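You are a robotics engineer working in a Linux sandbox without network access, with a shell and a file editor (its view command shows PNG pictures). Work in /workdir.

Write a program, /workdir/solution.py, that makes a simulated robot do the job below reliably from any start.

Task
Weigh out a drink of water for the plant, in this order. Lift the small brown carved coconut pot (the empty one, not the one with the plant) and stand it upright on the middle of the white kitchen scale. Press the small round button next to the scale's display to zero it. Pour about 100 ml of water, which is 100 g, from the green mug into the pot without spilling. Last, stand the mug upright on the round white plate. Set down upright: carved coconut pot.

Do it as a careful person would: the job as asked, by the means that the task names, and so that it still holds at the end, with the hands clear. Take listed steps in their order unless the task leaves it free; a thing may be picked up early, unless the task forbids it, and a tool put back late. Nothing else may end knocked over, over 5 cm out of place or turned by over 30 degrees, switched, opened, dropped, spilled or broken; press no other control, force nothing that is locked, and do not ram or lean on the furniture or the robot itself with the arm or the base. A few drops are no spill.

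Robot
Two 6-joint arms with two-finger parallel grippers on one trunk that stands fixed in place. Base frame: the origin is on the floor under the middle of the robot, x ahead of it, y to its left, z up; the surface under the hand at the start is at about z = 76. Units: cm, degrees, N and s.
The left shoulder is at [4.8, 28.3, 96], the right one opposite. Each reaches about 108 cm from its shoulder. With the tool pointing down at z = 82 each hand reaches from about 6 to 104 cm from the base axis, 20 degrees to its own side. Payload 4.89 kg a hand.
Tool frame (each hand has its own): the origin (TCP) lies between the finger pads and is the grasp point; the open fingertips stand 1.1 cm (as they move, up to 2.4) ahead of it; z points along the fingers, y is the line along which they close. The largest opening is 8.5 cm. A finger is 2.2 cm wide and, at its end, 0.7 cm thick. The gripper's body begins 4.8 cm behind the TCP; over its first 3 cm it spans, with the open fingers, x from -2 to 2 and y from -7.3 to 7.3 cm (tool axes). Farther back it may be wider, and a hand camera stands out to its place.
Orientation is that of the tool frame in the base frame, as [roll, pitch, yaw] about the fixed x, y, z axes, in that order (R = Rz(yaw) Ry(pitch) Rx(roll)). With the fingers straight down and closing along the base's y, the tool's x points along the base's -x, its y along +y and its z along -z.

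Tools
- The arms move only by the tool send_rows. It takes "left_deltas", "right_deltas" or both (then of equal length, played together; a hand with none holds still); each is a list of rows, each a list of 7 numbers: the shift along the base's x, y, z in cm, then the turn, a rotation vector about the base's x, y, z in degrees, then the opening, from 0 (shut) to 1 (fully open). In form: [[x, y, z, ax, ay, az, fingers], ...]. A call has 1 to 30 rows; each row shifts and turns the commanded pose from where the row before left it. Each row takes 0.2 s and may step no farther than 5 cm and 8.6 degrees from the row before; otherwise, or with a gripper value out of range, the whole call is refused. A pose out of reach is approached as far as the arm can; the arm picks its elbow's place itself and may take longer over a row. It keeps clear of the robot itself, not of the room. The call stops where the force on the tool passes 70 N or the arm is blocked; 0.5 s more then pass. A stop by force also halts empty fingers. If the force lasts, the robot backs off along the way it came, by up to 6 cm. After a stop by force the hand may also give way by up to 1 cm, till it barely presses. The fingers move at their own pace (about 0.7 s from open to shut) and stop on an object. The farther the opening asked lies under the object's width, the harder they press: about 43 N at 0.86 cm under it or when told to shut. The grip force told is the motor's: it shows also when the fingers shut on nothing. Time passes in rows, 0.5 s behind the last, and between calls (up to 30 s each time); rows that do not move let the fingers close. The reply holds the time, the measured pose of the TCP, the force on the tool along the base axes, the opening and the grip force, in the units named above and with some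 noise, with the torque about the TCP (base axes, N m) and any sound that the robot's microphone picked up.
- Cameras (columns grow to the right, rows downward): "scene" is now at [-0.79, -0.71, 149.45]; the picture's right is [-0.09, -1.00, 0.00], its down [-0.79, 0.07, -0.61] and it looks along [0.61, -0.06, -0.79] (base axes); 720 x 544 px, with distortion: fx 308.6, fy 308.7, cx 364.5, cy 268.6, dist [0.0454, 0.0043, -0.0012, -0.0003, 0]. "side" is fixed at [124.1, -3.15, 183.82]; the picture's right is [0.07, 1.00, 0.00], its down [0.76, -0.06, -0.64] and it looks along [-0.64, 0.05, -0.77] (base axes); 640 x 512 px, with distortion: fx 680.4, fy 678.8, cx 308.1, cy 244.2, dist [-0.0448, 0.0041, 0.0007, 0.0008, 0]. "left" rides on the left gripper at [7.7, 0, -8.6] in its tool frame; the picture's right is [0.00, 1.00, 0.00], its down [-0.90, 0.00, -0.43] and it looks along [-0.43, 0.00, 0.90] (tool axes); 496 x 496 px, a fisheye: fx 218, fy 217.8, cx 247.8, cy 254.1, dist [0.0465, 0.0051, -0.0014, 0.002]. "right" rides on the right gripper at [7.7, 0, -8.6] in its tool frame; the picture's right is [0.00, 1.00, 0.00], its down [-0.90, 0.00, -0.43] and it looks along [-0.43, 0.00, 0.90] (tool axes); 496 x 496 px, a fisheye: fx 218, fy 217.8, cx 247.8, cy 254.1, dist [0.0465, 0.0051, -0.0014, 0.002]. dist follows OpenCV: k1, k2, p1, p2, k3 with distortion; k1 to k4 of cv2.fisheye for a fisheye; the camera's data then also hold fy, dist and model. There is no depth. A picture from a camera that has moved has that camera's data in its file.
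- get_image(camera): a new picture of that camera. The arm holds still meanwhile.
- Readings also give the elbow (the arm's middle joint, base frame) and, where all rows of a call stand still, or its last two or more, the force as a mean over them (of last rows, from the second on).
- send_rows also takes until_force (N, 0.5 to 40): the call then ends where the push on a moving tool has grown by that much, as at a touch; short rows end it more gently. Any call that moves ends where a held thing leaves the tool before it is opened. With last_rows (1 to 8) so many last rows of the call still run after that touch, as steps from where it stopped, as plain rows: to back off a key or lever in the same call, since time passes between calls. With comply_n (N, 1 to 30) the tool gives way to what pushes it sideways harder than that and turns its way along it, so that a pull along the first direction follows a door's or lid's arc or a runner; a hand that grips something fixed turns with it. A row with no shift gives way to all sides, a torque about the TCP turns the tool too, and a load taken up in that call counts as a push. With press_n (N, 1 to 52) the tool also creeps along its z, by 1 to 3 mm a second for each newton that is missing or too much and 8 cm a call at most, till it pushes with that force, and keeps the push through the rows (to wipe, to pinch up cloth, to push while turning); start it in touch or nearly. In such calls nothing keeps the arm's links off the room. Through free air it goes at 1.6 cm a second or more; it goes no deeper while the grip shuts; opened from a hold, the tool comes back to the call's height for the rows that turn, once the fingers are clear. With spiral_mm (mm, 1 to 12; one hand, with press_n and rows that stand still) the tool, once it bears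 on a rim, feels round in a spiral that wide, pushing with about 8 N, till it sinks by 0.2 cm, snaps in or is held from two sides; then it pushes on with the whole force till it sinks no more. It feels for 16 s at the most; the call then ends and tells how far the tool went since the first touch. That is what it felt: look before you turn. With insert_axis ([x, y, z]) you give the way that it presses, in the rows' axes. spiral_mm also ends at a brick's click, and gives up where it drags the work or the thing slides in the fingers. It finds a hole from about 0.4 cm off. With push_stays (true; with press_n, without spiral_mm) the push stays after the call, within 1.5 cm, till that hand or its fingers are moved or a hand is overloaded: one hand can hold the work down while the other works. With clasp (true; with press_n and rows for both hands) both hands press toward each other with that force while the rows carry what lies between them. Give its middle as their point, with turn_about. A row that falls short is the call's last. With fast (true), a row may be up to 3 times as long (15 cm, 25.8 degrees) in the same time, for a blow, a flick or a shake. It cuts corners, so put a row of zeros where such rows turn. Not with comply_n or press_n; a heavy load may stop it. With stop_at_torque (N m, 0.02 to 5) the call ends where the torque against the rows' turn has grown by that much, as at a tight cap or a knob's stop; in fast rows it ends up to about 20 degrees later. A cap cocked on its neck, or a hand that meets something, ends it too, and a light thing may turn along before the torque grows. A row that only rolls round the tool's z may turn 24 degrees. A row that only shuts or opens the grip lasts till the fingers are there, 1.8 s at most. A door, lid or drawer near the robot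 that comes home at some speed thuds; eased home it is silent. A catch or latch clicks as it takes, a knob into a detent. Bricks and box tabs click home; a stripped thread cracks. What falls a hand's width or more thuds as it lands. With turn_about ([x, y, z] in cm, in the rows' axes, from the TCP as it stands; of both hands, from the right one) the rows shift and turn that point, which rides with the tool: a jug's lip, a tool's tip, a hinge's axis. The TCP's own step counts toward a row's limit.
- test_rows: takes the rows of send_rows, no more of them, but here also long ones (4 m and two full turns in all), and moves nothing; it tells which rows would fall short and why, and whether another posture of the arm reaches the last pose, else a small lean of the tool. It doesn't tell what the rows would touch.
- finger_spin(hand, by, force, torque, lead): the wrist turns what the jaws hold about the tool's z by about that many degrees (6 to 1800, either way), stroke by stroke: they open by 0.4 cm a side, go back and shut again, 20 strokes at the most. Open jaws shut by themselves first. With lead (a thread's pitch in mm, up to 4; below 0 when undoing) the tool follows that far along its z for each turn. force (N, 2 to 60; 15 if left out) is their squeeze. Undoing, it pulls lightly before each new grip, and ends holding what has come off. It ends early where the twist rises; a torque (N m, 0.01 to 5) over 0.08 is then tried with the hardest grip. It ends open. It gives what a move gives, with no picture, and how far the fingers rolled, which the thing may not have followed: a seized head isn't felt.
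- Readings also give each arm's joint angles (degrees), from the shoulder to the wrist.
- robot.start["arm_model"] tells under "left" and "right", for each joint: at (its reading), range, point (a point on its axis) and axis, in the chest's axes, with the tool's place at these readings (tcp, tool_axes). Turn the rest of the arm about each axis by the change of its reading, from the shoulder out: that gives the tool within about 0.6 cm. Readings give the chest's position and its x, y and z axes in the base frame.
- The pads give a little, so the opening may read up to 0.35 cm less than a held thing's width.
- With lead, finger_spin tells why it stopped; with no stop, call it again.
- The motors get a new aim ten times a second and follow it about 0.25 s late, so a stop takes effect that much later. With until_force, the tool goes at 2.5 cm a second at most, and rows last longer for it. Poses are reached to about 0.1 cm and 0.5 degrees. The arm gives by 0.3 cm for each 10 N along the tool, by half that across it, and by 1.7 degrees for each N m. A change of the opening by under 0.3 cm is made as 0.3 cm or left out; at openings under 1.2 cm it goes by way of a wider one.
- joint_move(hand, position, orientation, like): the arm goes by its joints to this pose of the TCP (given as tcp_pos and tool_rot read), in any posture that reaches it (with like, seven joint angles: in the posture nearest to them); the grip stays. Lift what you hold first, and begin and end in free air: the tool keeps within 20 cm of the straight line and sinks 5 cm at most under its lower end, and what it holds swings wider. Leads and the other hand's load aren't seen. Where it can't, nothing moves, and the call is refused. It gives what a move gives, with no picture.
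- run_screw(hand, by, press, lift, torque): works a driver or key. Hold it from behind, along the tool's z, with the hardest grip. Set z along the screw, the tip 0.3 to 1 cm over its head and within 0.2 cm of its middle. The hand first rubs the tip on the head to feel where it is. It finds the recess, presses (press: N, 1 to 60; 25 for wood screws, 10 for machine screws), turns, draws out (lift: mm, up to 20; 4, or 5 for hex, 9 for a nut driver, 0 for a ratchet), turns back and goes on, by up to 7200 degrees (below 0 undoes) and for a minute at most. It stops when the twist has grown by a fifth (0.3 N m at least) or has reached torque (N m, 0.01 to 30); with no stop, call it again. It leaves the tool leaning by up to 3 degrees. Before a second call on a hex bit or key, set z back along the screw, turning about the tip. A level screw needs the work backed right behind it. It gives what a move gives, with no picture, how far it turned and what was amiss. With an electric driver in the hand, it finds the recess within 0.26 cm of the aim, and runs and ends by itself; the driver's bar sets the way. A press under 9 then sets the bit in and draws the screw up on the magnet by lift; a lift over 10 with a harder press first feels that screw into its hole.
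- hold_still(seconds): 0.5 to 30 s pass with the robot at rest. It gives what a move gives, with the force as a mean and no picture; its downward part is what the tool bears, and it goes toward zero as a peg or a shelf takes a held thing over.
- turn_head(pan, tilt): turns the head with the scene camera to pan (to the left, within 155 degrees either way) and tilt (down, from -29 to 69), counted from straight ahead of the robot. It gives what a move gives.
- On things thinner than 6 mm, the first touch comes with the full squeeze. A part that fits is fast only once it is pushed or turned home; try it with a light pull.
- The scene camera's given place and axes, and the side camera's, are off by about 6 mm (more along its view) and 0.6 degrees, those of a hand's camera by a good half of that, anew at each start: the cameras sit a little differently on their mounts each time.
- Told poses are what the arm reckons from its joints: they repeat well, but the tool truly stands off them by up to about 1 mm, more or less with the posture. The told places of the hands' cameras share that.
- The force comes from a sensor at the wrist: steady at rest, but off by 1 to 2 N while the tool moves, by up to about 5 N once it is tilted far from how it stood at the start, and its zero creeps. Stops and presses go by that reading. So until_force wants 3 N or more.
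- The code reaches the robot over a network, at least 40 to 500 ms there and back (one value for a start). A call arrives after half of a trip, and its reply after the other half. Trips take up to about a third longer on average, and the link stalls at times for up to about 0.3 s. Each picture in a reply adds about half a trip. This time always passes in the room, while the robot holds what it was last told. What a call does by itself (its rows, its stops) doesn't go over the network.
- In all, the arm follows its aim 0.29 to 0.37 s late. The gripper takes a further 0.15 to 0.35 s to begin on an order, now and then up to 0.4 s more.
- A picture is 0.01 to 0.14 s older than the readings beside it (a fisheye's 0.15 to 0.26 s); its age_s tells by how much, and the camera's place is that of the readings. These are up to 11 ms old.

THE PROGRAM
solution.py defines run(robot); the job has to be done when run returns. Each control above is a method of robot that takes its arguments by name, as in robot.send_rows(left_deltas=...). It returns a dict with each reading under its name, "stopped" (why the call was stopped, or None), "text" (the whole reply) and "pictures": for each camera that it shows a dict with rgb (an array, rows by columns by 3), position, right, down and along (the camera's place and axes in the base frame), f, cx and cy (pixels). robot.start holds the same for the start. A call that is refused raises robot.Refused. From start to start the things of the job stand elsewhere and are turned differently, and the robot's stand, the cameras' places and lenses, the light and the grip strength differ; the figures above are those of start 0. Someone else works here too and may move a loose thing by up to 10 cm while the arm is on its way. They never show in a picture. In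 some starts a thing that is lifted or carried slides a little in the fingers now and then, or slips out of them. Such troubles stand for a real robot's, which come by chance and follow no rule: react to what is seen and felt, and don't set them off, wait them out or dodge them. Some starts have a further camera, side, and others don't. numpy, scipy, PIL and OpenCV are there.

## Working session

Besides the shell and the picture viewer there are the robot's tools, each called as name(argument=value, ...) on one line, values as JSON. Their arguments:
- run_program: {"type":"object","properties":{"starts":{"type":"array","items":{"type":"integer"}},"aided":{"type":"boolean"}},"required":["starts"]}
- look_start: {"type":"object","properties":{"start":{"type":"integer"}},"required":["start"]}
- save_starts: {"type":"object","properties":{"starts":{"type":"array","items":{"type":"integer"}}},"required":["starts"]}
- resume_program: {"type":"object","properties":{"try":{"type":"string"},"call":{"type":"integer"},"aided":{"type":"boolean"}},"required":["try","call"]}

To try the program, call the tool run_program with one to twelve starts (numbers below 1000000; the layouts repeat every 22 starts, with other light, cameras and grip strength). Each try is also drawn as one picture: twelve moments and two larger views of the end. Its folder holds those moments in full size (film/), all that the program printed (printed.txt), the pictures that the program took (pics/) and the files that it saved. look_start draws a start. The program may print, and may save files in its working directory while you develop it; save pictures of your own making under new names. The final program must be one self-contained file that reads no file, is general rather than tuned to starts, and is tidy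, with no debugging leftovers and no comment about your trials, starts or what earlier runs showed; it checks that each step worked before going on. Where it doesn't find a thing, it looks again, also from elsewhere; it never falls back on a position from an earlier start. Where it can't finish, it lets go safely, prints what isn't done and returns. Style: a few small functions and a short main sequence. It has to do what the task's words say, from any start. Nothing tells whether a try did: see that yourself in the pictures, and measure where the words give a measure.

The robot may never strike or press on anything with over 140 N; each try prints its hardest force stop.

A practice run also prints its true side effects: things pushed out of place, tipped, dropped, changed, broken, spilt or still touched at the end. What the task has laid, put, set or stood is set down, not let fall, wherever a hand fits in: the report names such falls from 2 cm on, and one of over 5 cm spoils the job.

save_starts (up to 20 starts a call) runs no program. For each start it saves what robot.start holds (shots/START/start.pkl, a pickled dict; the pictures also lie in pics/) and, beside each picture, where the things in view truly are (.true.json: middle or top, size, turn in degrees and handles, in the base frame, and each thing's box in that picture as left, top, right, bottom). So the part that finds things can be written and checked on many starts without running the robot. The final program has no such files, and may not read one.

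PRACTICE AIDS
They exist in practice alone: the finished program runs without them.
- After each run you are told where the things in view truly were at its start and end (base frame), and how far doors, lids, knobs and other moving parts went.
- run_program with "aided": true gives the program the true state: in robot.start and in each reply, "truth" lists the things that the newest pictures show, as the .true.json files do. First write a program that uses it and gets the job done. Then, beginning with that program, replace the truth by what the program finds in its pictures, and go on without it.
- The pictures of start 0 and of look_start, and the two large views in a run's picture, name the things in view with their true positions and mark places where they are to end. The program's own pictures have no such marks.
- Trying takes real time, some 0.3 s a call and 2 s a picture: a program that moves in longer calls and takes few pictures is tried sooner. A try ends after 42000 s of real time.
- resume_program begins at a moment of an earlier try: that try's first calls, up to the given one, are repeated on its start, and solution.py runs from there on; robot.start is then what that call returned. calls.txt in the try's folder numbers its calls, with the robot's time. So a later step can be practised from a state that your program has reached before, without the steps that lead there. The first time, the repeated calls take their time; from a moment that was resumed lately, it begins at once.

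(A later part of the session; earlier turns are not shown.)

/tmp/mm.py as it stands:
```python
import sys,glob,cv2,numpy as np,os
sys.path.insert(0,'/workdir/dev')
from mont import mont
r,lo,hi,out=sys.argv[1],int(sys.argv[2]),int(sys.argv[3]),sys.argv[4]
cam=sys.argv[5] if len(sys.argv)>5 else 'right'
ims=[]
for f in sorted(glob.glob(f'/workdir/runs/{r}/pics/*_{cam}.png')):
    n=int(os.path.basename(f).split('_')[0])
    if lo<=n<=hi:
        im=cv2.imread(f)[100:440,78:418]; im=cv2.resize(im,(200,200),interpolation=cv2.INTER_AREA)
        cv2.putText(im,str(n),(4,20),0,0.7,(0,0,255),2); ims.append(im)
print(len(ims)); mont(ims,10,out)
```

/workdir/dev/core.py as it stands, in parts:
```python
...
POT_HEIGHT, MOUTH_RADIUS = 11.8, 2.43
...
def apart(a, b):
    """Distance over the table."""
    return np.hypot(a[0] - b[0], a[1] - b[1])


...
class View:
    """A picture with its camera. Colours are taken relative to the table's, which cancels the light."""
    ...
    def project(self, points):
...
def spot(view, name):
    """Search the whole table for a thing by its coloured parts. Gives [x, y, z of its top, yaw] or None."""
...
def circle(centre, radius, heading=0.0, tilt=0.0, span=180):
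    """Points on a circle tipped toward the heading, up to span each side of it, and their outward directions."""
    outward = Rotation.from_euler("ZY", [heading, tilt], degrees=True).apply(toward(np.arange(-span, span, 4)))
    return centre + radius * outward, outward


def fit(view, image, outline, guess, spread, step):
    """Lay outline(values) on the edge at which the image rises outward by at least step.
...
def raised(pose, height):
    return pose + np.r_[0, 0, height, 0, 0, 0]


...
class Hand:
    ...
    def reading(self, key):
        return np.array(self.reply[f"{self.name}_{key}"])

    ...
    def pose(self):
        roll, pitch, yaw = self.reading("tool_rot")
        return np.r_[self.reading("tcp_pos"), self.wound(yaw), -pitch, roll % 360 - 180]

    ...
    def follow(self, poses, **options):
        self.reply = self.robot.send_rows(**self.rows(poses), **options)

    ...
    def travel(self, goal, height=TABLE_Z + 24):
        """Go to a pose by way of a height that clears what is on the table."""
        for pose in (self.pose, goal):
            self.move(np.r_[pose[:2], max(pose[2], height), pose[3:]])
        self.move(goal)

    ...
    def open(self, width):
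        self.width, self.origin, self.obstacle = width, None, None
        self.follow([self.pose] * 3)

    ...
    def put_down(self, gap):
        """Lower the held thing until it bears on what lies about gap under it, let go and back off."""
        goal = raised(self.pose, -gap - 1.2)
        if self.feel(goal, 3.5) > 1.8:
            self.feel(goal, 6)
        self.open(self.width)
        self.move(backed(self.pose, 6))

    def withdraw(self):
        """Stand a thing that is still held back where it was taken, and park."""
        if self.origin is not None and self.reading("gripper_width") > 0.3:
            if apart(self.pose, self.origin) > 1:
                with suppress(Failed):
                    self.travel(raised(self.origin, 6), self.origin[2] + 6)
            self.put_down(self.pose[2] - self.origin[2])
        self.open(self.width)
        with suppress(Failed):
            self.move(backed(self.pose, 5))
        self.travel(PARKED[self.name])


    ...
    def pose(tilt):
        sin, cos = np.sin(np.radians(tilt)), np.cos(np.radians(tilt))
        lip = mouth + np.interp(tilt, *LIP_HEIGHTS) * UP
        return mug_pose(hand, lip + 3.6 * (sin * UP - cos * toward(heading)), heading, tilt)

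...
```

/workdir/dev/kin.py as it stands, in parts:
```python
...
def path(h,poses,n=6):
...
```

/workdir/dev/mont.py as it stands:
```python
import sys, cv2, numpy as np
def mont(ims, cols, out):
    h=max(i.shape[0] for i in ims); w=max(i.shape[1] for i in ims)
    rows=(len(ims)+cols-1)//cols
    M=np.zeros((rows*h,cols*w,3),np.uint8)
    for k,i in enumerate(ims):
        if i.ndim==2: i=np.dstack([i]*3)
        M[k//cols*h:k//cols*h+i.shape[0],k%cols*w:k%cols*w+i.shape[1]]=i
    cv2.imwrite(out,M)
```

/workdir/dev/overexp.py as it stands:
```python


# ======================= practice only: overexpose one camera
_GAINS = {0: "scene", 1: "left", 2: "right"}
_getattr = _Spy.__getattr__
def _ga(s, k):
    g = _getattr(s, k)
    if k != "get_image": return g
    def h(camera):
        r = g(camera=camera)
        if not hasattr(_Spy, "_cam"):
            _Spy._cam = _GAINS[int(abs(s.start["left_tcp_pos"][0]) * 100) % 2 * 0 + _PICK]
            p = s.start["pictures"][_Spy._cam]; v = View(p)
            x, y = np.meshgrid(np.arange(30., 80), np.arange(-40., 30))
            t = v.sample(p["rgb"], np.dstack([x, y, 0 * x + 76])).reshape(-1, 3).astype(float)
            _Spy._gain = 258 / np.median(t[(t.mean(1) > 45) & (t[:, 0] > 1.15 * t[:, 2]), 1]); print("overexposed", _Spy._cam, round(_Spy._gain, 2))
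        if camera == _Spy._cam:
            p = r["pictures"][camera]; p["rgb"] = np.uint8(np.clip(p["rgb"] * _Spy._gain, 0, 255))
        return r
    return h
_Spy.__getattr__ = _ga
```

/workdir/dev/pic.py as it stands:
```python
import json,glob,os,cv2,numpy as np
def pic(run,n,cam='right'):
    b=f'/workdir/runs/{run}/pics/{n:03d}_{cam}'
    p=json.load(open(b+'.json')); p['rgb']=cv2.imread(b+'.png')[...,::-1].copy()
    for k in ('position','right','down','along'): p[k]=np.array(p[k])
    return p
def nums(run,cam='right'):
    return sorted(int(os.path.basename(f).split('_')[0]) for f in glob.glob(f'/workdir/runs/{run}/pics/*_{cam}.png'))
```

View /tmp/m140.png

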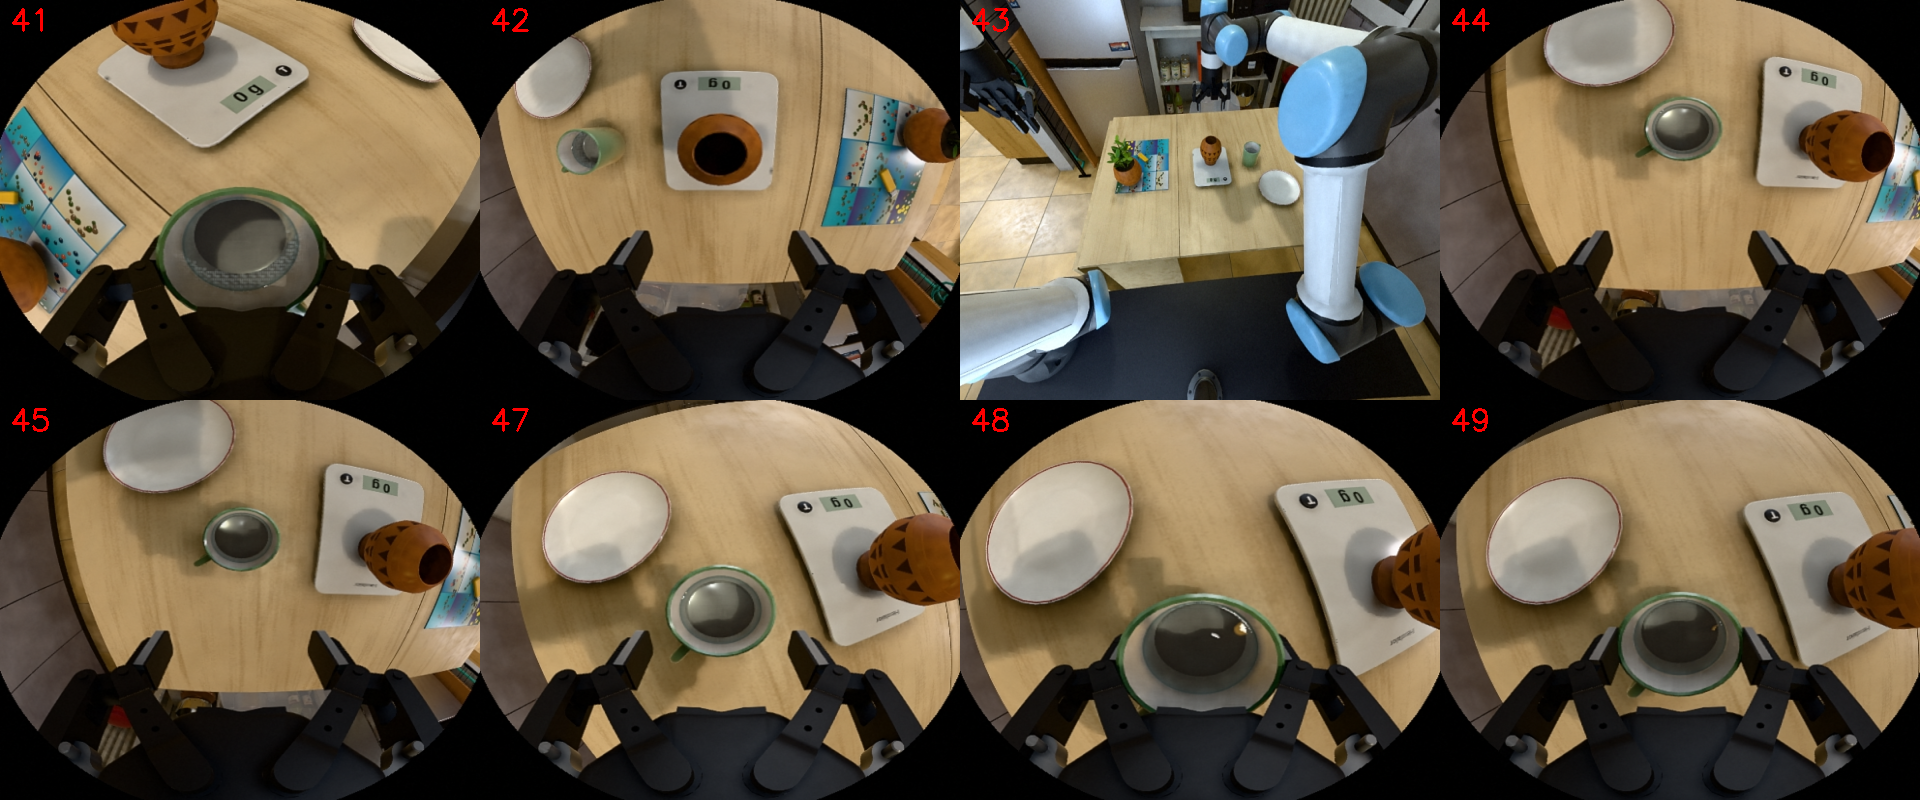

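run_program(starts=[137,143,127])

```text
start 137: the program ran to its end; ended at 306 s after 202 calls; force stops 0; side effects: none; picture: runs/031_start137/film.png
truly, at the start (base frame, cm): carved coconut bowl middle [63.8, 10.2, 82.3], turned 180.0 degrees; kitchen scale pan top [66.8, -15.0, 77.8], turned -90.0 degrees; kitchen scale tare button middle [56.4, -20.5, 77.9], slid to -0.0 (shut 0.0, open 0.2); mug middle [40.6, 1.4, 80.3], turned -50.0 degrees; dessert plate middle [35.0, -26.7, 77.0], turned 35.0 degrees; jade plant middle [61.0, 22.5, 85.4], turned 180.0 degrees
truly, at the end (base frame, cm): carved coconut bowl middle [67.0, -14.6, 83.7], turned -169.0 degrees; kitchen scale pan top [66.8, -15.0, 77.8], turned -90.0 degrees; kitchen scale tare button middle [56.4, -20.5, 77.9], slid to -0.0 (shut 0.0, open 0.2); mug middle [34.9, -28.2, 81.1], turned -96.0 degrees; dessert plate middle [35.0, -26.7, 77.0], turned 35.0 degrees; jade plant middle [61.0, 22.5, 85.4], turned 180.0 degrees
truly, parts that move: kitchen scale tare button slides from 0 (shut) to 2 (open) mm: -0 at the start, -0 to 1.2 on the way, -0 at the end
overexposed left 1.48
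weigh [0, 0]
weigh [0, 0]
tip 60.0 -> 60.0 lean 25.1
weigh [58, 58]
tip 68.7 -> 68.7 lean 25.1
weigh [103, 103]
Done: the pot holds 103 g of water.
real 723 robot 305.7

start 143: the program ran to its end; ended at 316 s after 208 calls; force stops 0; side effects: none; picture: runs/031_start143/film.png
truly, at the start (base frame, cm): carved coconut bowl middle [63.8, 20.2, 82.3], turned 180.0 degrees; kitchen scale pan top [66.8, -5.0, 77.8], turned -90.0 degrees; kitchen scale tare button middle [56.4, -10.5, 77.9], slid to -0.0 (shut 0.0, open 0.2); mug middle [31.6, 9.7, 80.3], turned 93.0 degrees; dessert plate middle [38.0, -22.2, 77.0], turned 27.0 degrees; jade plant middle [61.0, 32.5, 85.4], turned 180.0 degrees
truly, at the end (base frame, cm): carved coconut bowl middle [67.0, -4.9, 83.7], turned -166.0 degrees; kitchen scale pan top [66.8, -5.0, 77.8], turned -90.0 degrees; kitchen scale tare button middle [56.4, -10.5, 77.9], slid to -0.0 (shut 0.0, open 0.2); mug middle [39.3, -22.7, 81.1], turned -21.0 degrees; dessert plate middle [38.0, -22.2, 77.0], turned 27.0 degrees; jade plant middle [61.0, 32.5, 85.4], turned 180.0 degrees
truly, parts that move: kitchen scale tare button slides from 0 (shut) to 2 (open) mm: -0 at the start, -0 to 1.4 on the way, -0 at the end
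overexposed left 1.45
[2] see_scale far [67.  -6.5 77.8 -4. ] [64.5 -4.4 77.9  0.8]
[8] see_scale far [67.  -6.5 77.8 -4. ] [64.9 -5.  77.8  0.7]
weigh [0, 0]
weigh [0, 0]
tip 60.0 -> 60.0 lean 25.6
weigh [57, 57]
tip 68.9 -> 68.9 lean 26.0
weigh [102, 102]
Done: the pot holds 102 g of water.
real 762 robot 315.9

start 127: the program ran to its end; ended at 376 s after 208 calls; force stops 0; side effects: none; picture: runs/031_start127/film.png
truly, at the start (base frame, cm): carved coconut bowl middle [63.8, 10.2, 82.3], turned -180.0 degrees; kitchen scale pan top [66.8, -15.0, 77.8], turned -90.0 degrees; kitchen scale tare button middle [56.4, -20.5, 77.9], slid to -0.0 (shut 0.0, open 0.2); mug middle [35.4, -8.7, 80.3], turned 3.0 degrees; dessert plate middle [35.0, -30.7, 77.0], turned -137.0 degrees; jade plant middle [61.0, 22.5, 85.4], turned -180.0 degrees; glass table mat middle [70.0, 17.3, 76.2], turned -180.0 degrees; lighter middle [73.6, 18.5, 76.9], turned -138.0 degrees
truly, at the end (base frame, cm): carved coconut bowl middle [66.8, -14.9, 83.7], turned 177.0 degrees; kitchen scale pan top [66.8, -15.0, 77.8], turned -90.0 degrees; kitchen scale tare button middle [56.4, -20.5, 77.9], slid to -0.0 (shut 0.0, open 0.2); mug middle [35.7, -31.9, 81.1], turned -59.0 degrees; dessert plate middle [35.0, -30.7, 77.0], turned -137.0 degrees; jade plant middle [61.0, 22.5, 85.4], turned -180.0 degrees
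truly, parts that move: kitchen scale tare button slides from 0 (shut) to 2 (open) mm: -0 at the start, -0 to 1.3 on the way, -0 at the end
overexposed left 1.7
weigh [0, 0]
weigh [0, 0]
tip 60.0 -> 60.0 lean 26.1
weigh [64, 64]
tip 67.4 -> 67.4 lean 25.3
weigh [96, 96]
Done: the pot holds 96 g of water.
real 844 robot 374.9
```

```bash
cd /workdir/dev; python3 - <<'E'
s=open('core.py').read()
def rep(old,new):
    global s
    assert s.count(old)==1,old
    s=s.replace(old,new)
rep('''    def withdraw(self):
        """Stand a thing that is still held back where it was taken, and park."""
        if self.origin is not None and self.reading("gripper_width") > 0.3:
            if apart(self.pose, self.origin) > 1:
                with suppress(Failed):
                    self.travel(raised(self.origin, 6), self.origin[2] + 6)
            self.put_down(self.pose[2] - self.origin[2])
''','''    def holds(self):
        """Whether what was taken is still between the fingers, once they have had time to shut on nothing."""
        if self.origin is None:
            return False
        self.follow([self.pose] * 3)
        return self.reading("gripper_width") > 0.3

    def withdraw(self):
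        """Stand a thing that is still held back where it was taken, and park."""
        if self.holds() and apart(self.pose, self.origin) > 1:
            with suppress(Failed):
                self.travel(raised(self.origin, 6), self.origin[2] + 6)
        if self.holds():
            self.put_down(self.pose[2] - self.origin[2])
''')
open('core.py','w').write(s)
E
awk 'length>120' core.py; (cat core.py debug.py overexp.py; echo "_PICK = 0") > ../solution.py
```

```text
(no output)
```

run_program(starts=[140,118,125])

```text
start 140: the program ran to its end; ended at 325 s after 221 calls; force stops 0; side effects: none; picture: runs/032_start140/film.png
truly, at the start (base frame, cm): carved coconut bowl middle [63.8, 15.2, 82.3], turned 180.0 degrees; kitchen scale pan top [66.8, -10.0, 77.8], turned -90.0 degrees; kitchen scale tare button middle [56.4, -15.5, 77.9], slid to -0.0 (shut 0.0, open 0.2); mug middle [44.3, 2.5, 80.3], turned 172.0 degrees; dessert plate middle [50.4, -38.8, 77.0], turned 14.0 degrees; jade plant middle [61.0, 27.5, 85.4], turned 180.0 degrees
truly, at the end (base frame, cm): carved coconut bowl middle [67.1, -9.9, 83.7], turned -168.0 degrees; kitchen scale pan top [66.8, -10.0, 77.8], turned -90.0 degrees; kitchen scale tare button middle [56.4, -15.5, 77.9], slid to -0.0 (shut 0.0, open 0.2); mug middle [51.7, -39.4, 81.1], turned -24.0 degrees; dessert plate middle [50.4, -38.8, 77.0], turned 14.0 degrees; jade plant middle [61.0, 27.5, 85.4], turned 180.0 degrees
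truly, parts that move: kitchen scale tare button slides from 0 (shut) to 2 (open) mm: -0 at the start, -0 to 1.3 on the way, -0 at the end
overexposed scene 1.53
[1] spot scale NONE
[2] spot scale NONE
[3] spot scale NONE
[10] spot scale NONE
[11] spot scale NONE
[12] spot scale NONE
[19] spot plate NONE
[20] spot plate NONE
[21] spot plate NONE
weigh [0, 0]
weigh [0, 0]
tip 60.0 -> 60.0 lean 25.2
weigh [62, 62]
[51] hold [ 1.16  0.02 -2.18] 25.2 -> [ 0.99  0.02 -2.15] 23.1 share 0.78
tip 67.8 -> 67.8 lean 23.0
weigh [101, 101]
[61] hold [ 1.    0.01 -2.18] 22.5 -> [ 0.68  0.04 -2.01] 18.5 share 0.79
Done: the pot holds 101 g of water.
real 809 robot 324.9

start 118: the program ran to its end; ended at 523 s after 356 calls; force stops 0; side effects: none; picture: runs/032_start118/film.png
truly, at the start (base frame, cm): carved coconut bowl middle [63.8, 15.2, 82.3], turned 180.0 degrees; kitchen scale pan top [66.8, -10.0, 77.8], turned -90.0 degrees; kitchen scale tare button middle [56.4, -15.5, 77.9], slid to -0.0 (shut 0.0, open 0.2); mug middle [44.3, 2.5, 80.3], turned 172.0 degrees; dessert plate middle [50.4, -38.8, 77.0], turned 14.0 degrees; jade plant middle [61.0, 27.5, 85.4], turned 180.0 degrees
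truly, at the end (base frame, cm): carved coconut bowl middle [66.9, -9.3, 83.7], turned -175.0 degrees; kitchen scale pan top [66.8, -10.0, 77.8], turned -90.0 degrees; kitchen scale tare button middle [56.4, -15.5, 77.9], slid to -0.0 (shut 0.0, open 0.2); mug middle [51.8, -39.5, 81.1], turned -24.0 degrees; dessert plate middle [50.4, -38.8, 77.0], turned 14.0 degrees; jade plant middle [61.0, 27.5, 85.4], turned 180.0 degrees
truly, parts that move: kitchen scale tare button slides from 0 (shut) to 2 (open) mm: -0 at the start, -0 to 1.1 on the way, -0 at the end
overexposed scene 1.56
[1] spot scale NONE
[2] spot scale NONE
[3] spot scale NONE
[10] spot scale NONE
[11] spot scale NONE
[12] spot scale NONE
[19] spot plate NONE
[20] spot plate NONE
[21] spot plate NONE
weigh [0, 0]
weigh [0, 0]
[45] hold [ 1.13  0.02 -2.51] 24.6 -> [-0.5  -0.    0.44] 22.8 share 0.93
FAIL [45] t=246.1 pour_and_stand_mug_on_plate: Failed("the mug isn't held well") ['pour', 'tip_mug', 'tip_mug', 'check_hold']
[53] hold [ 1.2   0.   -2.39] 24.5 -> [0.53 0.04 1.01] 24.4 share 0.83
FAIL [53] t=313.7 pour_and_stand_mug_on_plate: Failed("the mug isn't held well") ['pick_mug', 'check_hold']
weigh [0, 0]
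[68] hold [ 0.9   0.   -2.39] 24.6 -> [ 0.29  0.01 -2.13] 15.6 share 0.8
tip 60.0 -> 51.1 lean 15.6
weigh [61, 61]
tip 60.0 -> 60.0 lean 15.5
weigh [73, 73]
[82] hold [ 0.31  0.03 -2.11] 15.2 -> [ 0.2   0.02 -2.11] 13.1 share 0.8
tip 65.6 -> 63.5 lean 13.1
weigh [86, 86]
[89] hold [ 0.18  0.01 -2.1 ] 12.2 -> [-0.06  0.02 -1.98] 6.3 share 0.96
tip 66.4 -> 60.5 lean 6.3
weigh [101, 101]
Done: the pot holds 101 g of water.
real 1384 robot 522.5

start 125: the program ran to its end; ended at 309 s after 221 calls; force stops 0; side effects: none; picture: runs/032_start125/film.png
truly, at the start (base frame, cm): carved coconut bowl middle [63.8, 15.2, 82.3], turned 180.0 degrees; kitchen scale pan top [66.8, -10.0, 77.8], turned -90.0 degrees; kitchen scale tare button middle [56.4, -15.5, 77.9], slid to -0.0 (shut 0.0, open 0.2); mug middle [42.4, 0.4, 80.3], turned -55.0 degrees; dessert plate middle [47.4, -37.5, 77.0], turned 19.0 degrees; jade plant middle [61.0, 27.5, 85.4], turned 180.0 degrees
truly, at the end (base frame, cm): carved coconut bowl middle [67.1, -9.9, 83.7], turned -165.0 degrees; kitchen scale pan top [66.8, -10.0, 77.8], turned -90.0 degrees; kitchen scale tare button middle [56.4, -15.5, 77.9], slid to -0.0 (shut 0.0, open 0.2); mug middle [47.3, -38.9, 81.1], turned -96.0 degrees; dessert plate middle [47.4, -37.5, 77.0], turned 19.0 degrees; jade plant middle [61.0, 27.5, 85.4], turned 180.0 degrees
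truly, parts that move: kitchen scale tare button slides from 0 (shut) to 2 (open) mm: -0 at the start, -0 to 1.5 on the way, -0 at the end
overexposed scene 1.8
[1] spot scale NONE
[2] spot scale NONE
[3] spot scale NONE
[10] spot scale NONE
[11] spot scale NONE
[12] spot scale NONE
[19] spot plate NONE
[20] spot plate NONE
[21] spot plate NONE
weigh [0, 0]
weigh [0, 0]
[49] hold [ 1.1  -0.09 -2.28] 25.0 -> [ 0.96 -0.1  -2.26] 22.9 share 0.81
tip 60.0 -> 57.9 lean 22.9
weigh [60, 60]
tip 66.1 -> 66.1 lean 23.0
weigh [96, 96]
Done: the pot holds 96 g of water.
real 772 robot 309.0
```

```bash
cd /workdir; cp dev/core.py solution.py; cp dev/core.py dev/core_v4.py; python3 -B -c "import solution"; wc -l solution.py
```

```text
739 solution.py
```

run_program(starts=[146,147,148,149,150,151,152,153,154,155,156,157])

```text
start 146: the program ran to its end; ended at 398 s after 235 calls; force stops 0; side effects: none; picture: runs/033_start146/film.png
truly, at the start (base frame, cm): carved coconut bowl middle [63.8, 15.2, 82.3], turned 180.0 degrees; kitchen scale pan top [66.8, -10.0, 77.8], turned -90.0 degrees; kitchen scale tare button middle [56.4, -15.5, 77.9], slid to -0.0 (shut 0.0, open 0.2); mug middle [36.2, 1.3, 80.3], turned -126.0 degrees; dessert plate middle [37.7, -30.7, 77.0], turned 39.0 degrees; jade plant middle [61.0, 27.5, 85.4], turned 180.0 degrees
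truly, at the end (base frame, cm): carved coconut bowl middle [61.6, -8.6, 83.7], turned -165.0 degrees; kitchen scale pan top [66.8, -10.0, 77.8], turned -90.0 degrees; kitchen scale tare button middle [56.4, -15.5, 77.9], slid to -0.0 (shut 0.0, open 0.2); mug middle [36.2, 1.3, 80.3], turned -126.0 degrees; dessert plate middle [37.7, -30.7, 77.0], turned 39.0 degrees; jade plant middle [61.0, 27.5, 85.4], turned 180.0 degrees
truly, parts that move: kitchen scale tare button slides from 0 (shut) to 2 (open) mm: -0 at the start, -0 to -0 on the way, -0 at the end
Not done: stand pot on scale, zero scale, pour and stand mug on plate, check pot. Reason: the pot can't be made out from near by.

start 147: the program ran to its end; ended at 347 s after 209 calls; force stops 0; side effects: none; picture: runs/033_start147/film.png
truly, at the start (base frame, cm): carved coconut bowl middle [63.8, 15.2, 82.3], turned 180.0 degrees; kitchen scale pan top [66.8, -10.0, 77.8], turned -90.0 degrees; kitchen scale tare button middle [56.4, -15.5, 77.9], slid to -0.0 (shut 0.0, open 0.2); mug middle [42.4, 0.4, 80.3], turned -55.0 degrees; dessert plate middle [47.4, -37.5, 77.0], turned 19.0 degrees; jade plant middle [61.0, 27.5, 85.4], turned 180.0 degrees; glass table mat middle [70.0, 22.3, 76.2], turned 180.0 degrees; lighter middle [73.6, 23.5, 76.9], turned -138.0 degrees
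truly, at the end (base frame, cm): carved coconut bowl middle [67.0, -9.3, 83.7], turned -174.0 degrees; kitchen scale pan top [66.8, -10.0, 77.8], turned -90.0 degrees; kitchen scale tare button middle [56.4, -15.5, 77.9], slid to -0.0 (shut 0.0, open 0.2); mug middle [47.2, -38.8, 81.1], turned -95.0 degrees; dessert plate middle [47.4, -37.5, 77.0], turned 19.0 degrees; jade plant middle [61.0, 27.5, 85.4], turned 180.0 degrees
truly, parts that move: kitchen scale tare button slides from 0 (shut) to 2 (open) mm: -0 at the start, -0 to 1.5 on the way, -0 at the end
Done: the pot holds 93 g of water.

start 148: the program ran to its end; ended at 334 s after 205 calls; force stops 0; side effects: none; picture: runs/033_start148/film.png
truly, at the start (base frame, cm): carved coconut bowl middle [63.8, 10.2, 82.3], turned 180.0 degrees; kitchen scale pan top [66.8, -15.0, 77.8], turned -90.0 degrees; kitchen scale tare button middle [56.4, -20.5, 77.9], slid to -0.0 (shut 0.0, open 0.2); mug middle [31.9, -3.3, 80.3], turned -149.0 degrees; dessert plate middle [56.7, -37.7, 77.0], turned 136.0 degrees; jade plant middle [61.0, 22.5, 85.4], turned 180.0 degrees
truly, at the end (base frame, cm): carved coconut bowl middle [66.8, -14.8, 83.7], turned -175.0 degrees; kitchen scale pan top [66.8, -15.0, 77.8], turned -90.0 degrees; kitchen scale tare button middle [56.4, -20.5, 77.9], slid to -0.0 (shut 0.0, open 0.2); mug middle [56.5, -39.2, 81.1], turned -96.0 degrees; dessert plate middle [56.7, -37.7, 77.0], turned 136.0 degrees; jade plant middle [61.0, 22.5, 85.4], turned 180.0 degrees
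truly, parts that move: kitchen scale tare button slides from 0 (shut) to 2 (open) mm: -0 at the start, -0 to 1.1 on the way, -0 at the end
Done: the pot holds 100 g of water.

start 149: the program ran to its end; ended at 359 s after 203 calls; force stops 0; side effects: none; picture: runs/033_start149/film.png
truly, at the start (base frame, cm): carved coconut bowl middle [63.8, 10.2, 82.3], turned -180.0 degrees; kitchen scale pan top [66.8, -15.0, 77.8], turned -90.0 degrees; kitchen scale tare button middle [56.4, -20.5, 77.9], slid to -0.0 (shut 0.0, open 0.2); mug middle [35.4, -8.7, 80.3], turned 3.0 degrees; dessert plate middle [35.0, -30.7, 77.0], turned -137.0 degrees; jade plant middle [61.0, 22.5, 85.4], turned -180.0 degrees; kitchen scale middle [65.0, -15.0, 76.9], turned -90.0 degrees; glass table mat middle [70.0, 17.3, 76.2], turned -180.0 degrees; lighter middle [73.6, 18.5, 76.9], turned -138.0 degrees
truly, at the end (base frame, cm): carved coconut bowl middle [66.9, -14.8, 83.7], turned -179.0 degrees; kitchen scale pan top [66.8, -15.0, 77.8], turned -90.0 degrees; kitchen scale tare button middle [56.4, -20.5, 77.9], slid to -0.0 (shut 0.0, open 0.2); mug middle [35.8, -31.8, 81.1], turned -55.0 degrees; dessert plate middle [35.0, -30.7, 77.0], turned -137.0 degrees; jade plant middle [61.0, 22.5, 85.4], turned 180.0 degrees
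truly, parts that move: kitchen scale tare button slides from 0 (shut) to 2 (open) mm: -0 at the start, -0 to 1.4 on the way, -0 at the end
Done: the pot holds 103 g of water.

start 150: the program ran to its end; ended at 303 s after 204 calls; force stops 0; side effects: none; picture: runs/033_start150/film.png
truly, at the start (base frame, cm): carved coconut bowl middle [63.8, 10.2, 82.3], turned 180.0 degrees; kitchen scale pan top [66.8, -15.0, 77.8], turned -90.0 degrees; kitchen scale tare button middle [56.4, -20.5, 77.9], slid to -0.0 (shut 0.0, open 0.2); mug middle [30.9, 0.4, 80.3], turned -18.0 degrees; dessert plate middle [33.4, -15.9, 77.0], turned 94.0 degrees; jade plant middle [61.0, 22.5, 85.4], turned 180.0 degrees
truly, at the end (base frame, cm): carved coconut bowl middle [66.9, -15.0, 83.7], turned -165.0 degrees; kitchen scale pan top [66.8, -15.0, 77.8], turned -90.0 degrees; kitchen scale tare button middle [56.4, -20.5, 77.9], slid to -0.0 (shut 0.0, open 0.2); mug middle [33.6, -17.4, 81.1], turned -82.0 degrees; dessert plate middle [33.4, -15.9, 77.0], turned 94.0 degrees; jade plant middle [61.0, 22.5, 85.4], turned 180.0 degrees
truly, parts that move: kitchen scale tare button slides from 0 (shut) to 2 (open) mm: -0 at the start, -0 to 1.5 on the way, -0 at the end
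Done: the pot holds 102 g of water.

start 151: the program ran to its end; ended at 302 s after 218 calls; force stops 0; side effects: none; picture: runs/033_start151/film.png
truly, at the start (base frame, cm): carved coconut bowl middle [63.8, 20.2, 82.3], turned 180.0 degrees; kitchen scale pan top [66.8, -5.0, 77.8], turned -90.0 degrees; kitchen scale tare button middle [56.4, -10.5, 77.9], slid to -0.0 (shut 0.0, open 0.2); mug middle [46.4, 9.0, 80.3], turned 91.0 degrees; dessert plate middle [41.2, -6.8, 77.0], turned 178.0 degrees; jade plant middle [61.0, 32.5, 85.4], turned 180.0 degrees; glass table mat middle [70.0, 27.3, 76.2], turned 180.0 degrees; lighter middle [73.6, 28.5, 76.9], turned -138.0 degrees
truly, at the end (base frame, cm): carved coconut bowl middle [66.9, -4.8, 83.7], turned -168.0 degrees; kitchen scale pan top [66.8, -5.0, 77.8], turned -90.0 degrees; kitchen scale tare button middle [56.4, -10.5, 77.9], slid to -0.0 (shut 0.0, open 0.2); mug middle [42.5, -7.6, 81.1], turned -24.0 degrees; dessert plate middle [41.2, -6.8, 77.0], turned 178.0 degrees; jade plant middle [61.0, 32.5, 85.4], turned 180.0 degrees
truly, parts that move: kitchen scale tare button slides from 0 (shut) to 2 (open) mm: -0 at the start, -0 to 1.2 on the way, -0 at the end
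Done: the pot holds 105 g of water.

start 152: the program ran to its end; ended at 324 s after 203 calls; force stops 0; side effects: none; picture: runs/033_start152/film.png
truly, at the start (base frame, cm): carved coconut bowl middle [63.8, 20.2, 82.3], turned 180.0 degrees; kitchen scale pan top [66.8, -5.0, 77.8], turned -90.0 degrees; kitchen scale tare button middle [56.4, -10.5, 77.9], slid to -0.0 (shut 0.0, open 0.2); mug middle [45.4, 4.5, 80.3], turned -169.0 degrees; dessert plate middle [36.2, -15.5, 77.0], turned 55.0 degrees; jade plant middle [61.0, 32.5, 85.4], turned 180.0 degrees
truly, at the end (base frame, cm): carved coconut bowl middle [66.8, -5.0, 83.7], turned -177.0 degrees; kitchen scale pan top [66.8, -5.0, 77.8], turned -90.0 degrees; kitchen scale tare button middle [56.4, -10.5, 77.9], slid to -0.0 (shut 0.0, open 0.2); mug middle [37.4, -16.0, 81.1], turned -24.0 degrees; dessert plate middle [36.2, -15.5, 77.0], turned 55.0 degrees; jade plant middle [61.0, 32.5, 85.4], turned 180.0 degrees
truly, parts that move: kitchen scale tare button slides from 0 (shut) to 2 (open) mm: -0 at the start, -0 to 1.5 on the way, -0 at the end
Done: the pot holds 101 g of water.

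start 153: the program ran to its end; ended at 455 s after 252 calls; force stops 0; side effects: none; picture: runs/033_start153/film.png
truly, at the start (base frame, cm): carved coconut bowl middle [63.8, 10.2, 82.3], turned 180.0 degrees; kitchen scale pan top [66.8, -15.0, 77.8], turned -90.0 degrees; kitchen scale tare button middle [56.4, -20.5, 77.9], slid to -0.0 (shut 0.0, open 0.2); mug middle [38.1, 1.8, 80.3], turned -118.0 degrees; dessert plate middle [58.4, -39.2, 77.0], turned 62.0 degrees; jade plant middle [61.0, 22.5, 85.4], turned 180.0 degrees
truly, at the end (base frame, cm): carved coconut bowl middle [67.3, -15.2, 83.7], turned 170.0 degrees; kitchen scale pan top [66.8, -15.0, 77.8], turned -90.0 degrees; kitchen scale tare button middle [56.4, -20.5, 77.9], slid to -0.0 (shut 0.0, open 0.2); mug middle [58.3, -40.6, 81.1], turned -96.0 degrees; dessert plate middle [58.4, -39.2, 77.0], turned 62.0 degrees; jade plant middle [61.0, 22.5, 85.4], turned 180.0 degrees
truly, parts that move: kitchen scale tare button slides from 0 (shut) to 2 (open) mm: -0 at the start, -0 to 1.4 on the way, -0 at the end
Done: the pot holds 103 g of water.

start 154: the program ran to its end; ended at 358 s after 200 calls; force stops 0; side effects: none; picture: runs/033_start154/film.png
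truly, at the start (base frame, cm): carved coconut bowl middle [63.8, 15.2, 82.3], turned 180.0 degrees; kitchen scale pan top [66.8, -10.0, 77.8], turned -90.0 degrees; kitchen scale tare button middle [56.4, -15.5, 77.9], slid to -0.0 (shut 0.0, open 0.2); mug middle [47.9, 7.9, 80.3], turned 69.0 degrees; dessert plate middle [36.0, -12.2, 77.0], turned 26.0 degrees; jade plant middle [61.0, 27.5, 85.4], turned 180.0 degrees; kitchen scale middle [65.0, -10.0, 76.9], turned -90.0 degrees; glass table mat middle [70.0, 22.3, 76.2], turned 180.0 degrees
truly, at the end (base frame, cm): carved coconut bowl middle [67.1, -9.9, 83.7], turned -171.0 degrees; kitchen scale pan top [66.8, -10.0, 77.8], turned -90.0 degrees; kitchen scale tare button middle [56.4, -15.5, 77.9], slid to -0.0 (shut 0.0, open 0.2); mug middle [37.4, -12.7, 81.1], turned -23.0 degrees; dessert plate middle [36.0, -12.2, 77.0], turned 26.0 degrees; jade plant middle [61.0, 27.5, 85.4], turned 180.0 degrees
truly, parts that move: kitchen scale tare button slides from 0 (shut) to 2 (open) mm: -0 at the start, -0 to 1.3 on the way, -0 at the end
Done: the pot holds 98 g of water.

start 155: the program ran to its end; ended at 326 s after 207 calls; force stops 0; side effects: none; picture: runs/033_start155/film.png
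truly, at the start (base frame, cm): carved coconut bowl middle [63.8, 15.2, 82.3], turned 180.0 degrees; kitchen scale pan top [66.8, -10.0, 77.8], turned -90.0 degrees; kitchen scale tare button middle [56.4, -15.5, 77.9], slid to -0.0 (shut 0.0, open 0.2); mug middle [48.8, 7.3, 80.3], turned 78.0 degrees; dessert plate middle [38.8, -12.6, 77.0], turned -131.0 degrees; jade plant middle [61.0, 27.5, 85.4], turned 180.0 degrees; kitchen scale middle [65.0, -10.0, 76.9], turned -90.0 degrees; glass table mat middle [70.0, 22.3, 76.2], turned 180.0 degrees
truly, at the end (base frame, cm): carved coconut bowl middle [66.9, -10.0, 83.7], turned -177.0 degrees; kitchen scale pan top [66.8, -10.0, 77.8], turned -90.0 degrees; kitchen scale tare button middle [56.4, -15.5, 77.9], slid to -0.0 (shut 0.0, open 0.2); mug middle [40.2, -13.2, 81.1], turned -23.0 degrees; dessert plate middle [38.8, -12.6, 77.0], turned -131.0 degrees; jade plant middle [61.0, 27.5, 85.4], turned 180.0 degrees
truly, parts that move: kitchen scale tare button slides from 0 (shut) to 2 (open) mm: -0 at the start, -0 to 1.4 on the way, -0 at the end
Done: the pot holds 99 g of water.

start 156: the program ran to its end; ended at 291 s after 203 calls; force stops 0; side effects: none; picture: runs/033_start156/film.png
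truly, at the start (base frame, cm): carved coconut bowl middle [58.8, 20.2, 82.3], turned -180.0 degrees; kitchen scale pan top [61.8, -5.0, 77.8], turned -90.0 degrees; kitchen scale tare button middle [51.4, -10.5, 77.9], slid to -0.0 (shut 0.0, open 0.2); mug middle [33.2, 11.4, 80.3], turned 4.0 degrees; dessert plate middle [41.6, -25.7, 77.0], turned -180.0 degrees; jade plant middle [56.0, 32.5, 85.4], turned -180.0 degrees
truly, at the end (base frame, cm): carved coconut bowl middle [61.9, -4.8, 83.7], turned -174.0 degrees; kitchen scale pan top [61.8, -5.0, 77.8], turned -90.0 degrees; kitchen scale tare button middle [51.4, -10.5, 77.9], slid to -0.0 (shut 0.0, open 0.2); mug middle [42.4, -26.8, 81.1], turned -55.0 degrees; dessert plate middle [41.6, -25.7, 77.0], turned -180.0 degrees; jade plant middle [56.0, 32.5, 85.4], turned -180.0 degrees
truly, parts that move: kitchen scale tare button slides from 0 (shut) to 2 (open) mm: -0 at the start, -0 to 1.2 on the way, -0 at the end
Done: the pot holds 102 g of water.

start 157: the program ran to its end; ended at 355 s after 199 calls; force stops 0; side effects: none; picture: runs/033_start157/film.png
truly, at the start (base frame, cm): carved coconut bowl middle [63.8, 15.2, 82.3], turned 180.0 degrees; kitchen scale pan top [66.8, -10.0, 77.8], turned -90.0 degrees; kitchen scale tare button middle [56.4, -15.5, 77.9], slid to -0.0 (shut 0.0, open 0.2); mug middle [42.5, -10.7, 80.3], turned -165.0 degrees; dessert plate middle [36.4, -32.1, 77.0], turned 178.0 degrees; jade plant middle [61.0, 27.5, 85.4], turned 180.0 degrees; glass table mat middle [70.0, 22.3, 76.2], turned 180.0 degrees; lighter middle [73.6, 23.5, 76.9], turned -138.0 degrees; kitchen scale middle [65.0, -10.0, 76.9], turned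 -90.0 degrees
truly, at the end (base frame, cm): carved coconut bowl middle [66.9, -9.3, 83.7], turned -176.0 degrees; kitchen scale pan top [66.8, -10.0, 77.8], turned -90.0 degrees; kitchen scale tare button middle [56.4, -15.5, 77.9], slid to -0.0 (shut 0.0, open 0.2); mug middle [37.8, -32.6, 81.1], turned -24.0 degrees; dessert plate middle [36.4, -32.1, 77.0], turned 178.0 degrees; jade plant middle [61.0, 27.5, 85.4], turned 180.0 degrees
truly, parts that move: kitchen scale tare button slides from 0 (shut) to 2 (open) mm: -0 at the start, -0 to 1.5 on the way, -0 at the end
Done: the pot holds 100 g of water.
```

```bash
cd /workdir; python3 /tmp/mm.py 033_start146 50 400 /tmp/l146.png left; python3 - <<'E'
import sys; sys.path.insert(0,'/workdir/dev')
from pic import *
for c in ('left','right','scene'): print(c,nums('033_start146',c))
E
```

```text
15
left [0, 36, 40, 44, 48, 51, 71, 75, 78, 88, 95, 145, 160, 175, 190, 205, 220, 235, 250, 265]
right [0, 8, 12, 16, 20, 23, 105, 112, 116, 120, 131]
scene [0, 3, 31, 59, 61, 63, 65, 136, 138, 140, 151, 153, 155, 166, 168, 170, 181, 183, 185, 196, 198, 200, 211, 213, 215, 226, 228, 230, 241, 243, 245, 256, 258, 260]
```

View /tmp/l146.png

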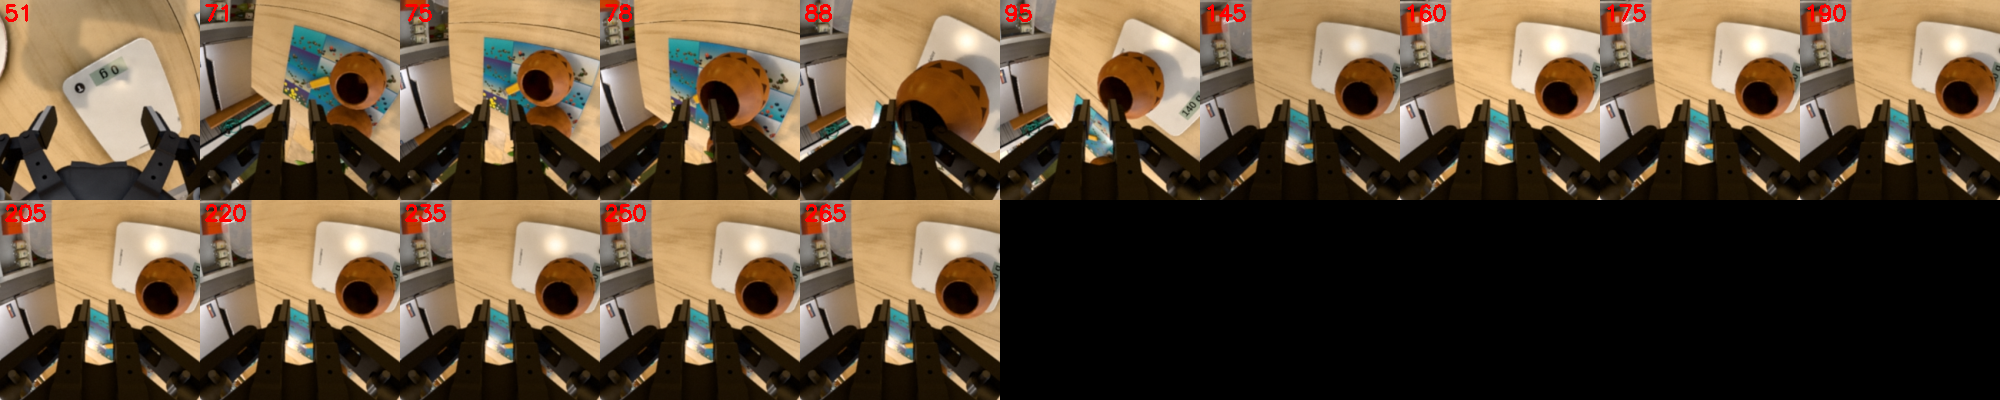

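View /workdir/runs/033_start146/film.png

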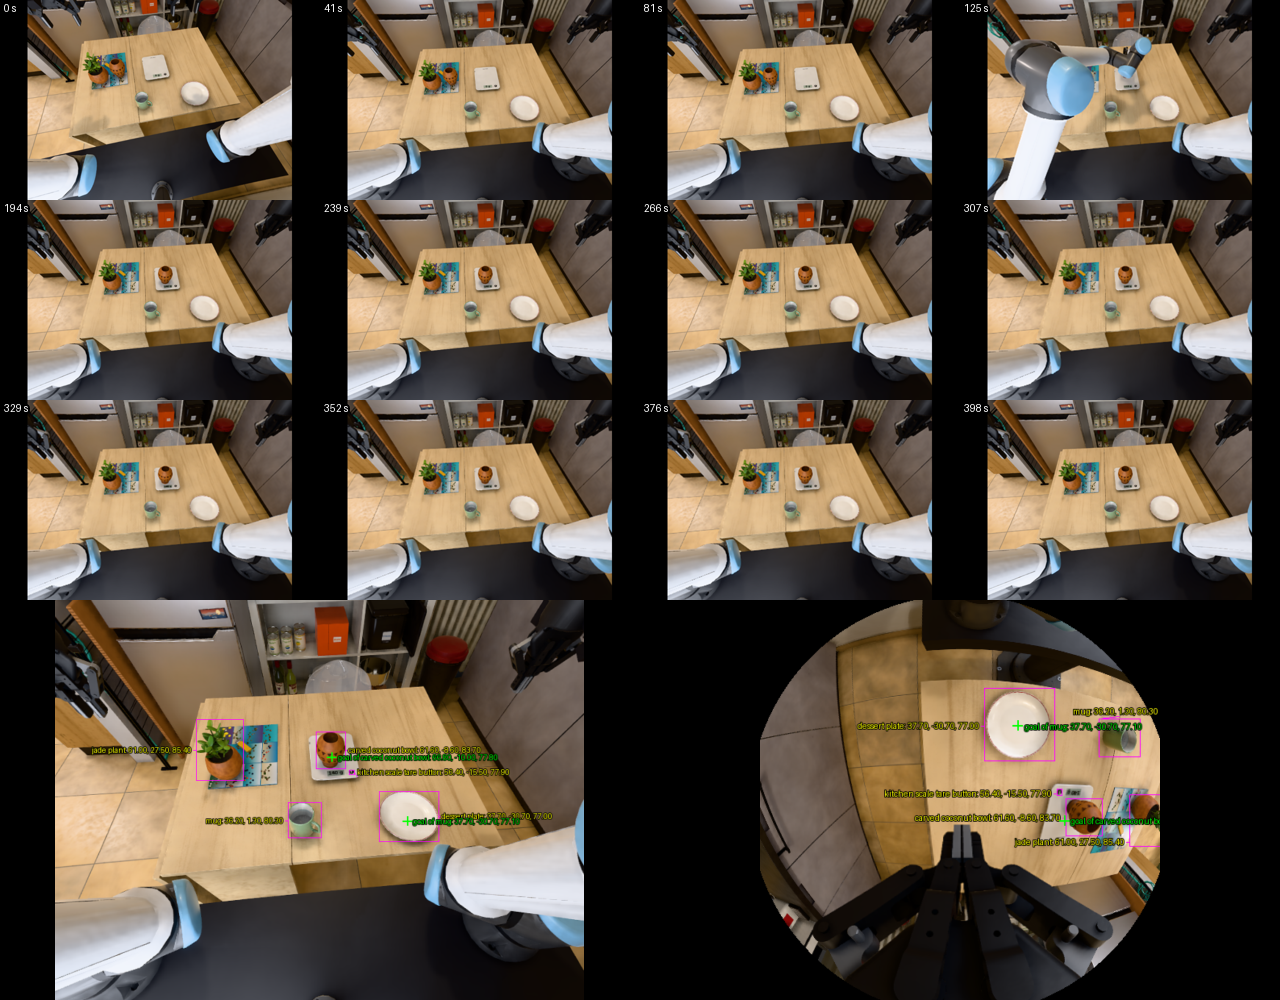

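```bash
cd /workdir/dev; cat > /tmp/r146.py <<'E'
import sys; sys.path.insert(0,'/workdir/dev')
from pic import *
from core import *
from mont import mont
np.set_printoptions(suppress=True,precision=2)
R='033_start146'; true=np.array([61.6,-8.6,89.6])
print('first',spot(View(pic(R,61,'scene')),'pot'),'true 63.8 15.2')
ims=[]
for s,l in [(136,145),(151,160),(166,175)]:
    g=spot(View(pic(R,s,'scene')),'pot'); v=View(pic(R,l,'left'))
    r,sh=fit(v,v.light,lambda c:circle(c,MOUTH_RADIUS),g[:3],[3,3,1],.25); r2,sh2=fit(v,v.light,lambda c:circle(c,MOUTH_RADIUS),true,[3,3,1],.25)
    print(g,r,sh,'from truth',r2,sh2)
    im=cv2.resize(v.picture['rgb'][...,::-1],None,fx=4,fy=4,interpolation=cv2.INTER_CUBIC)
    for c,col in [(g[:3],(255,0,0)),(r,(0,0,255)),(r2,(0,255,0))]:
        for q in v.project(circle(c,MOUTH_RADIUS)[0]): cv2.circle(im,tuple(np.int32(4*q+1.5)),1,col,-1)
    ims.append(im[700:1400,1000:1650])
mont(ims,3,'/tmp/r146.png')
E
python3 /tmp/r146.py
```

```text
first [66.  15.5 88.6  0. ] true 63.8 15.2
[65.5 -9.  88.6  0. ] [62.07 -9.11 89.27] 1.0 from truth [62.07 -9.12 89.3 ] 0.9888888888888889
[65.5 -9.  88.6  0. ] [62.06 -9.06 89.24] 0.9888888888888889 from truth [62.06 -9.07 89.24] 0.9777777777777777
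[65.5 -9.  88.6  0. ] [62.06 -9.07 89.24] 1.0 from truth [62.06 -9.08 89.24] 1.0
```

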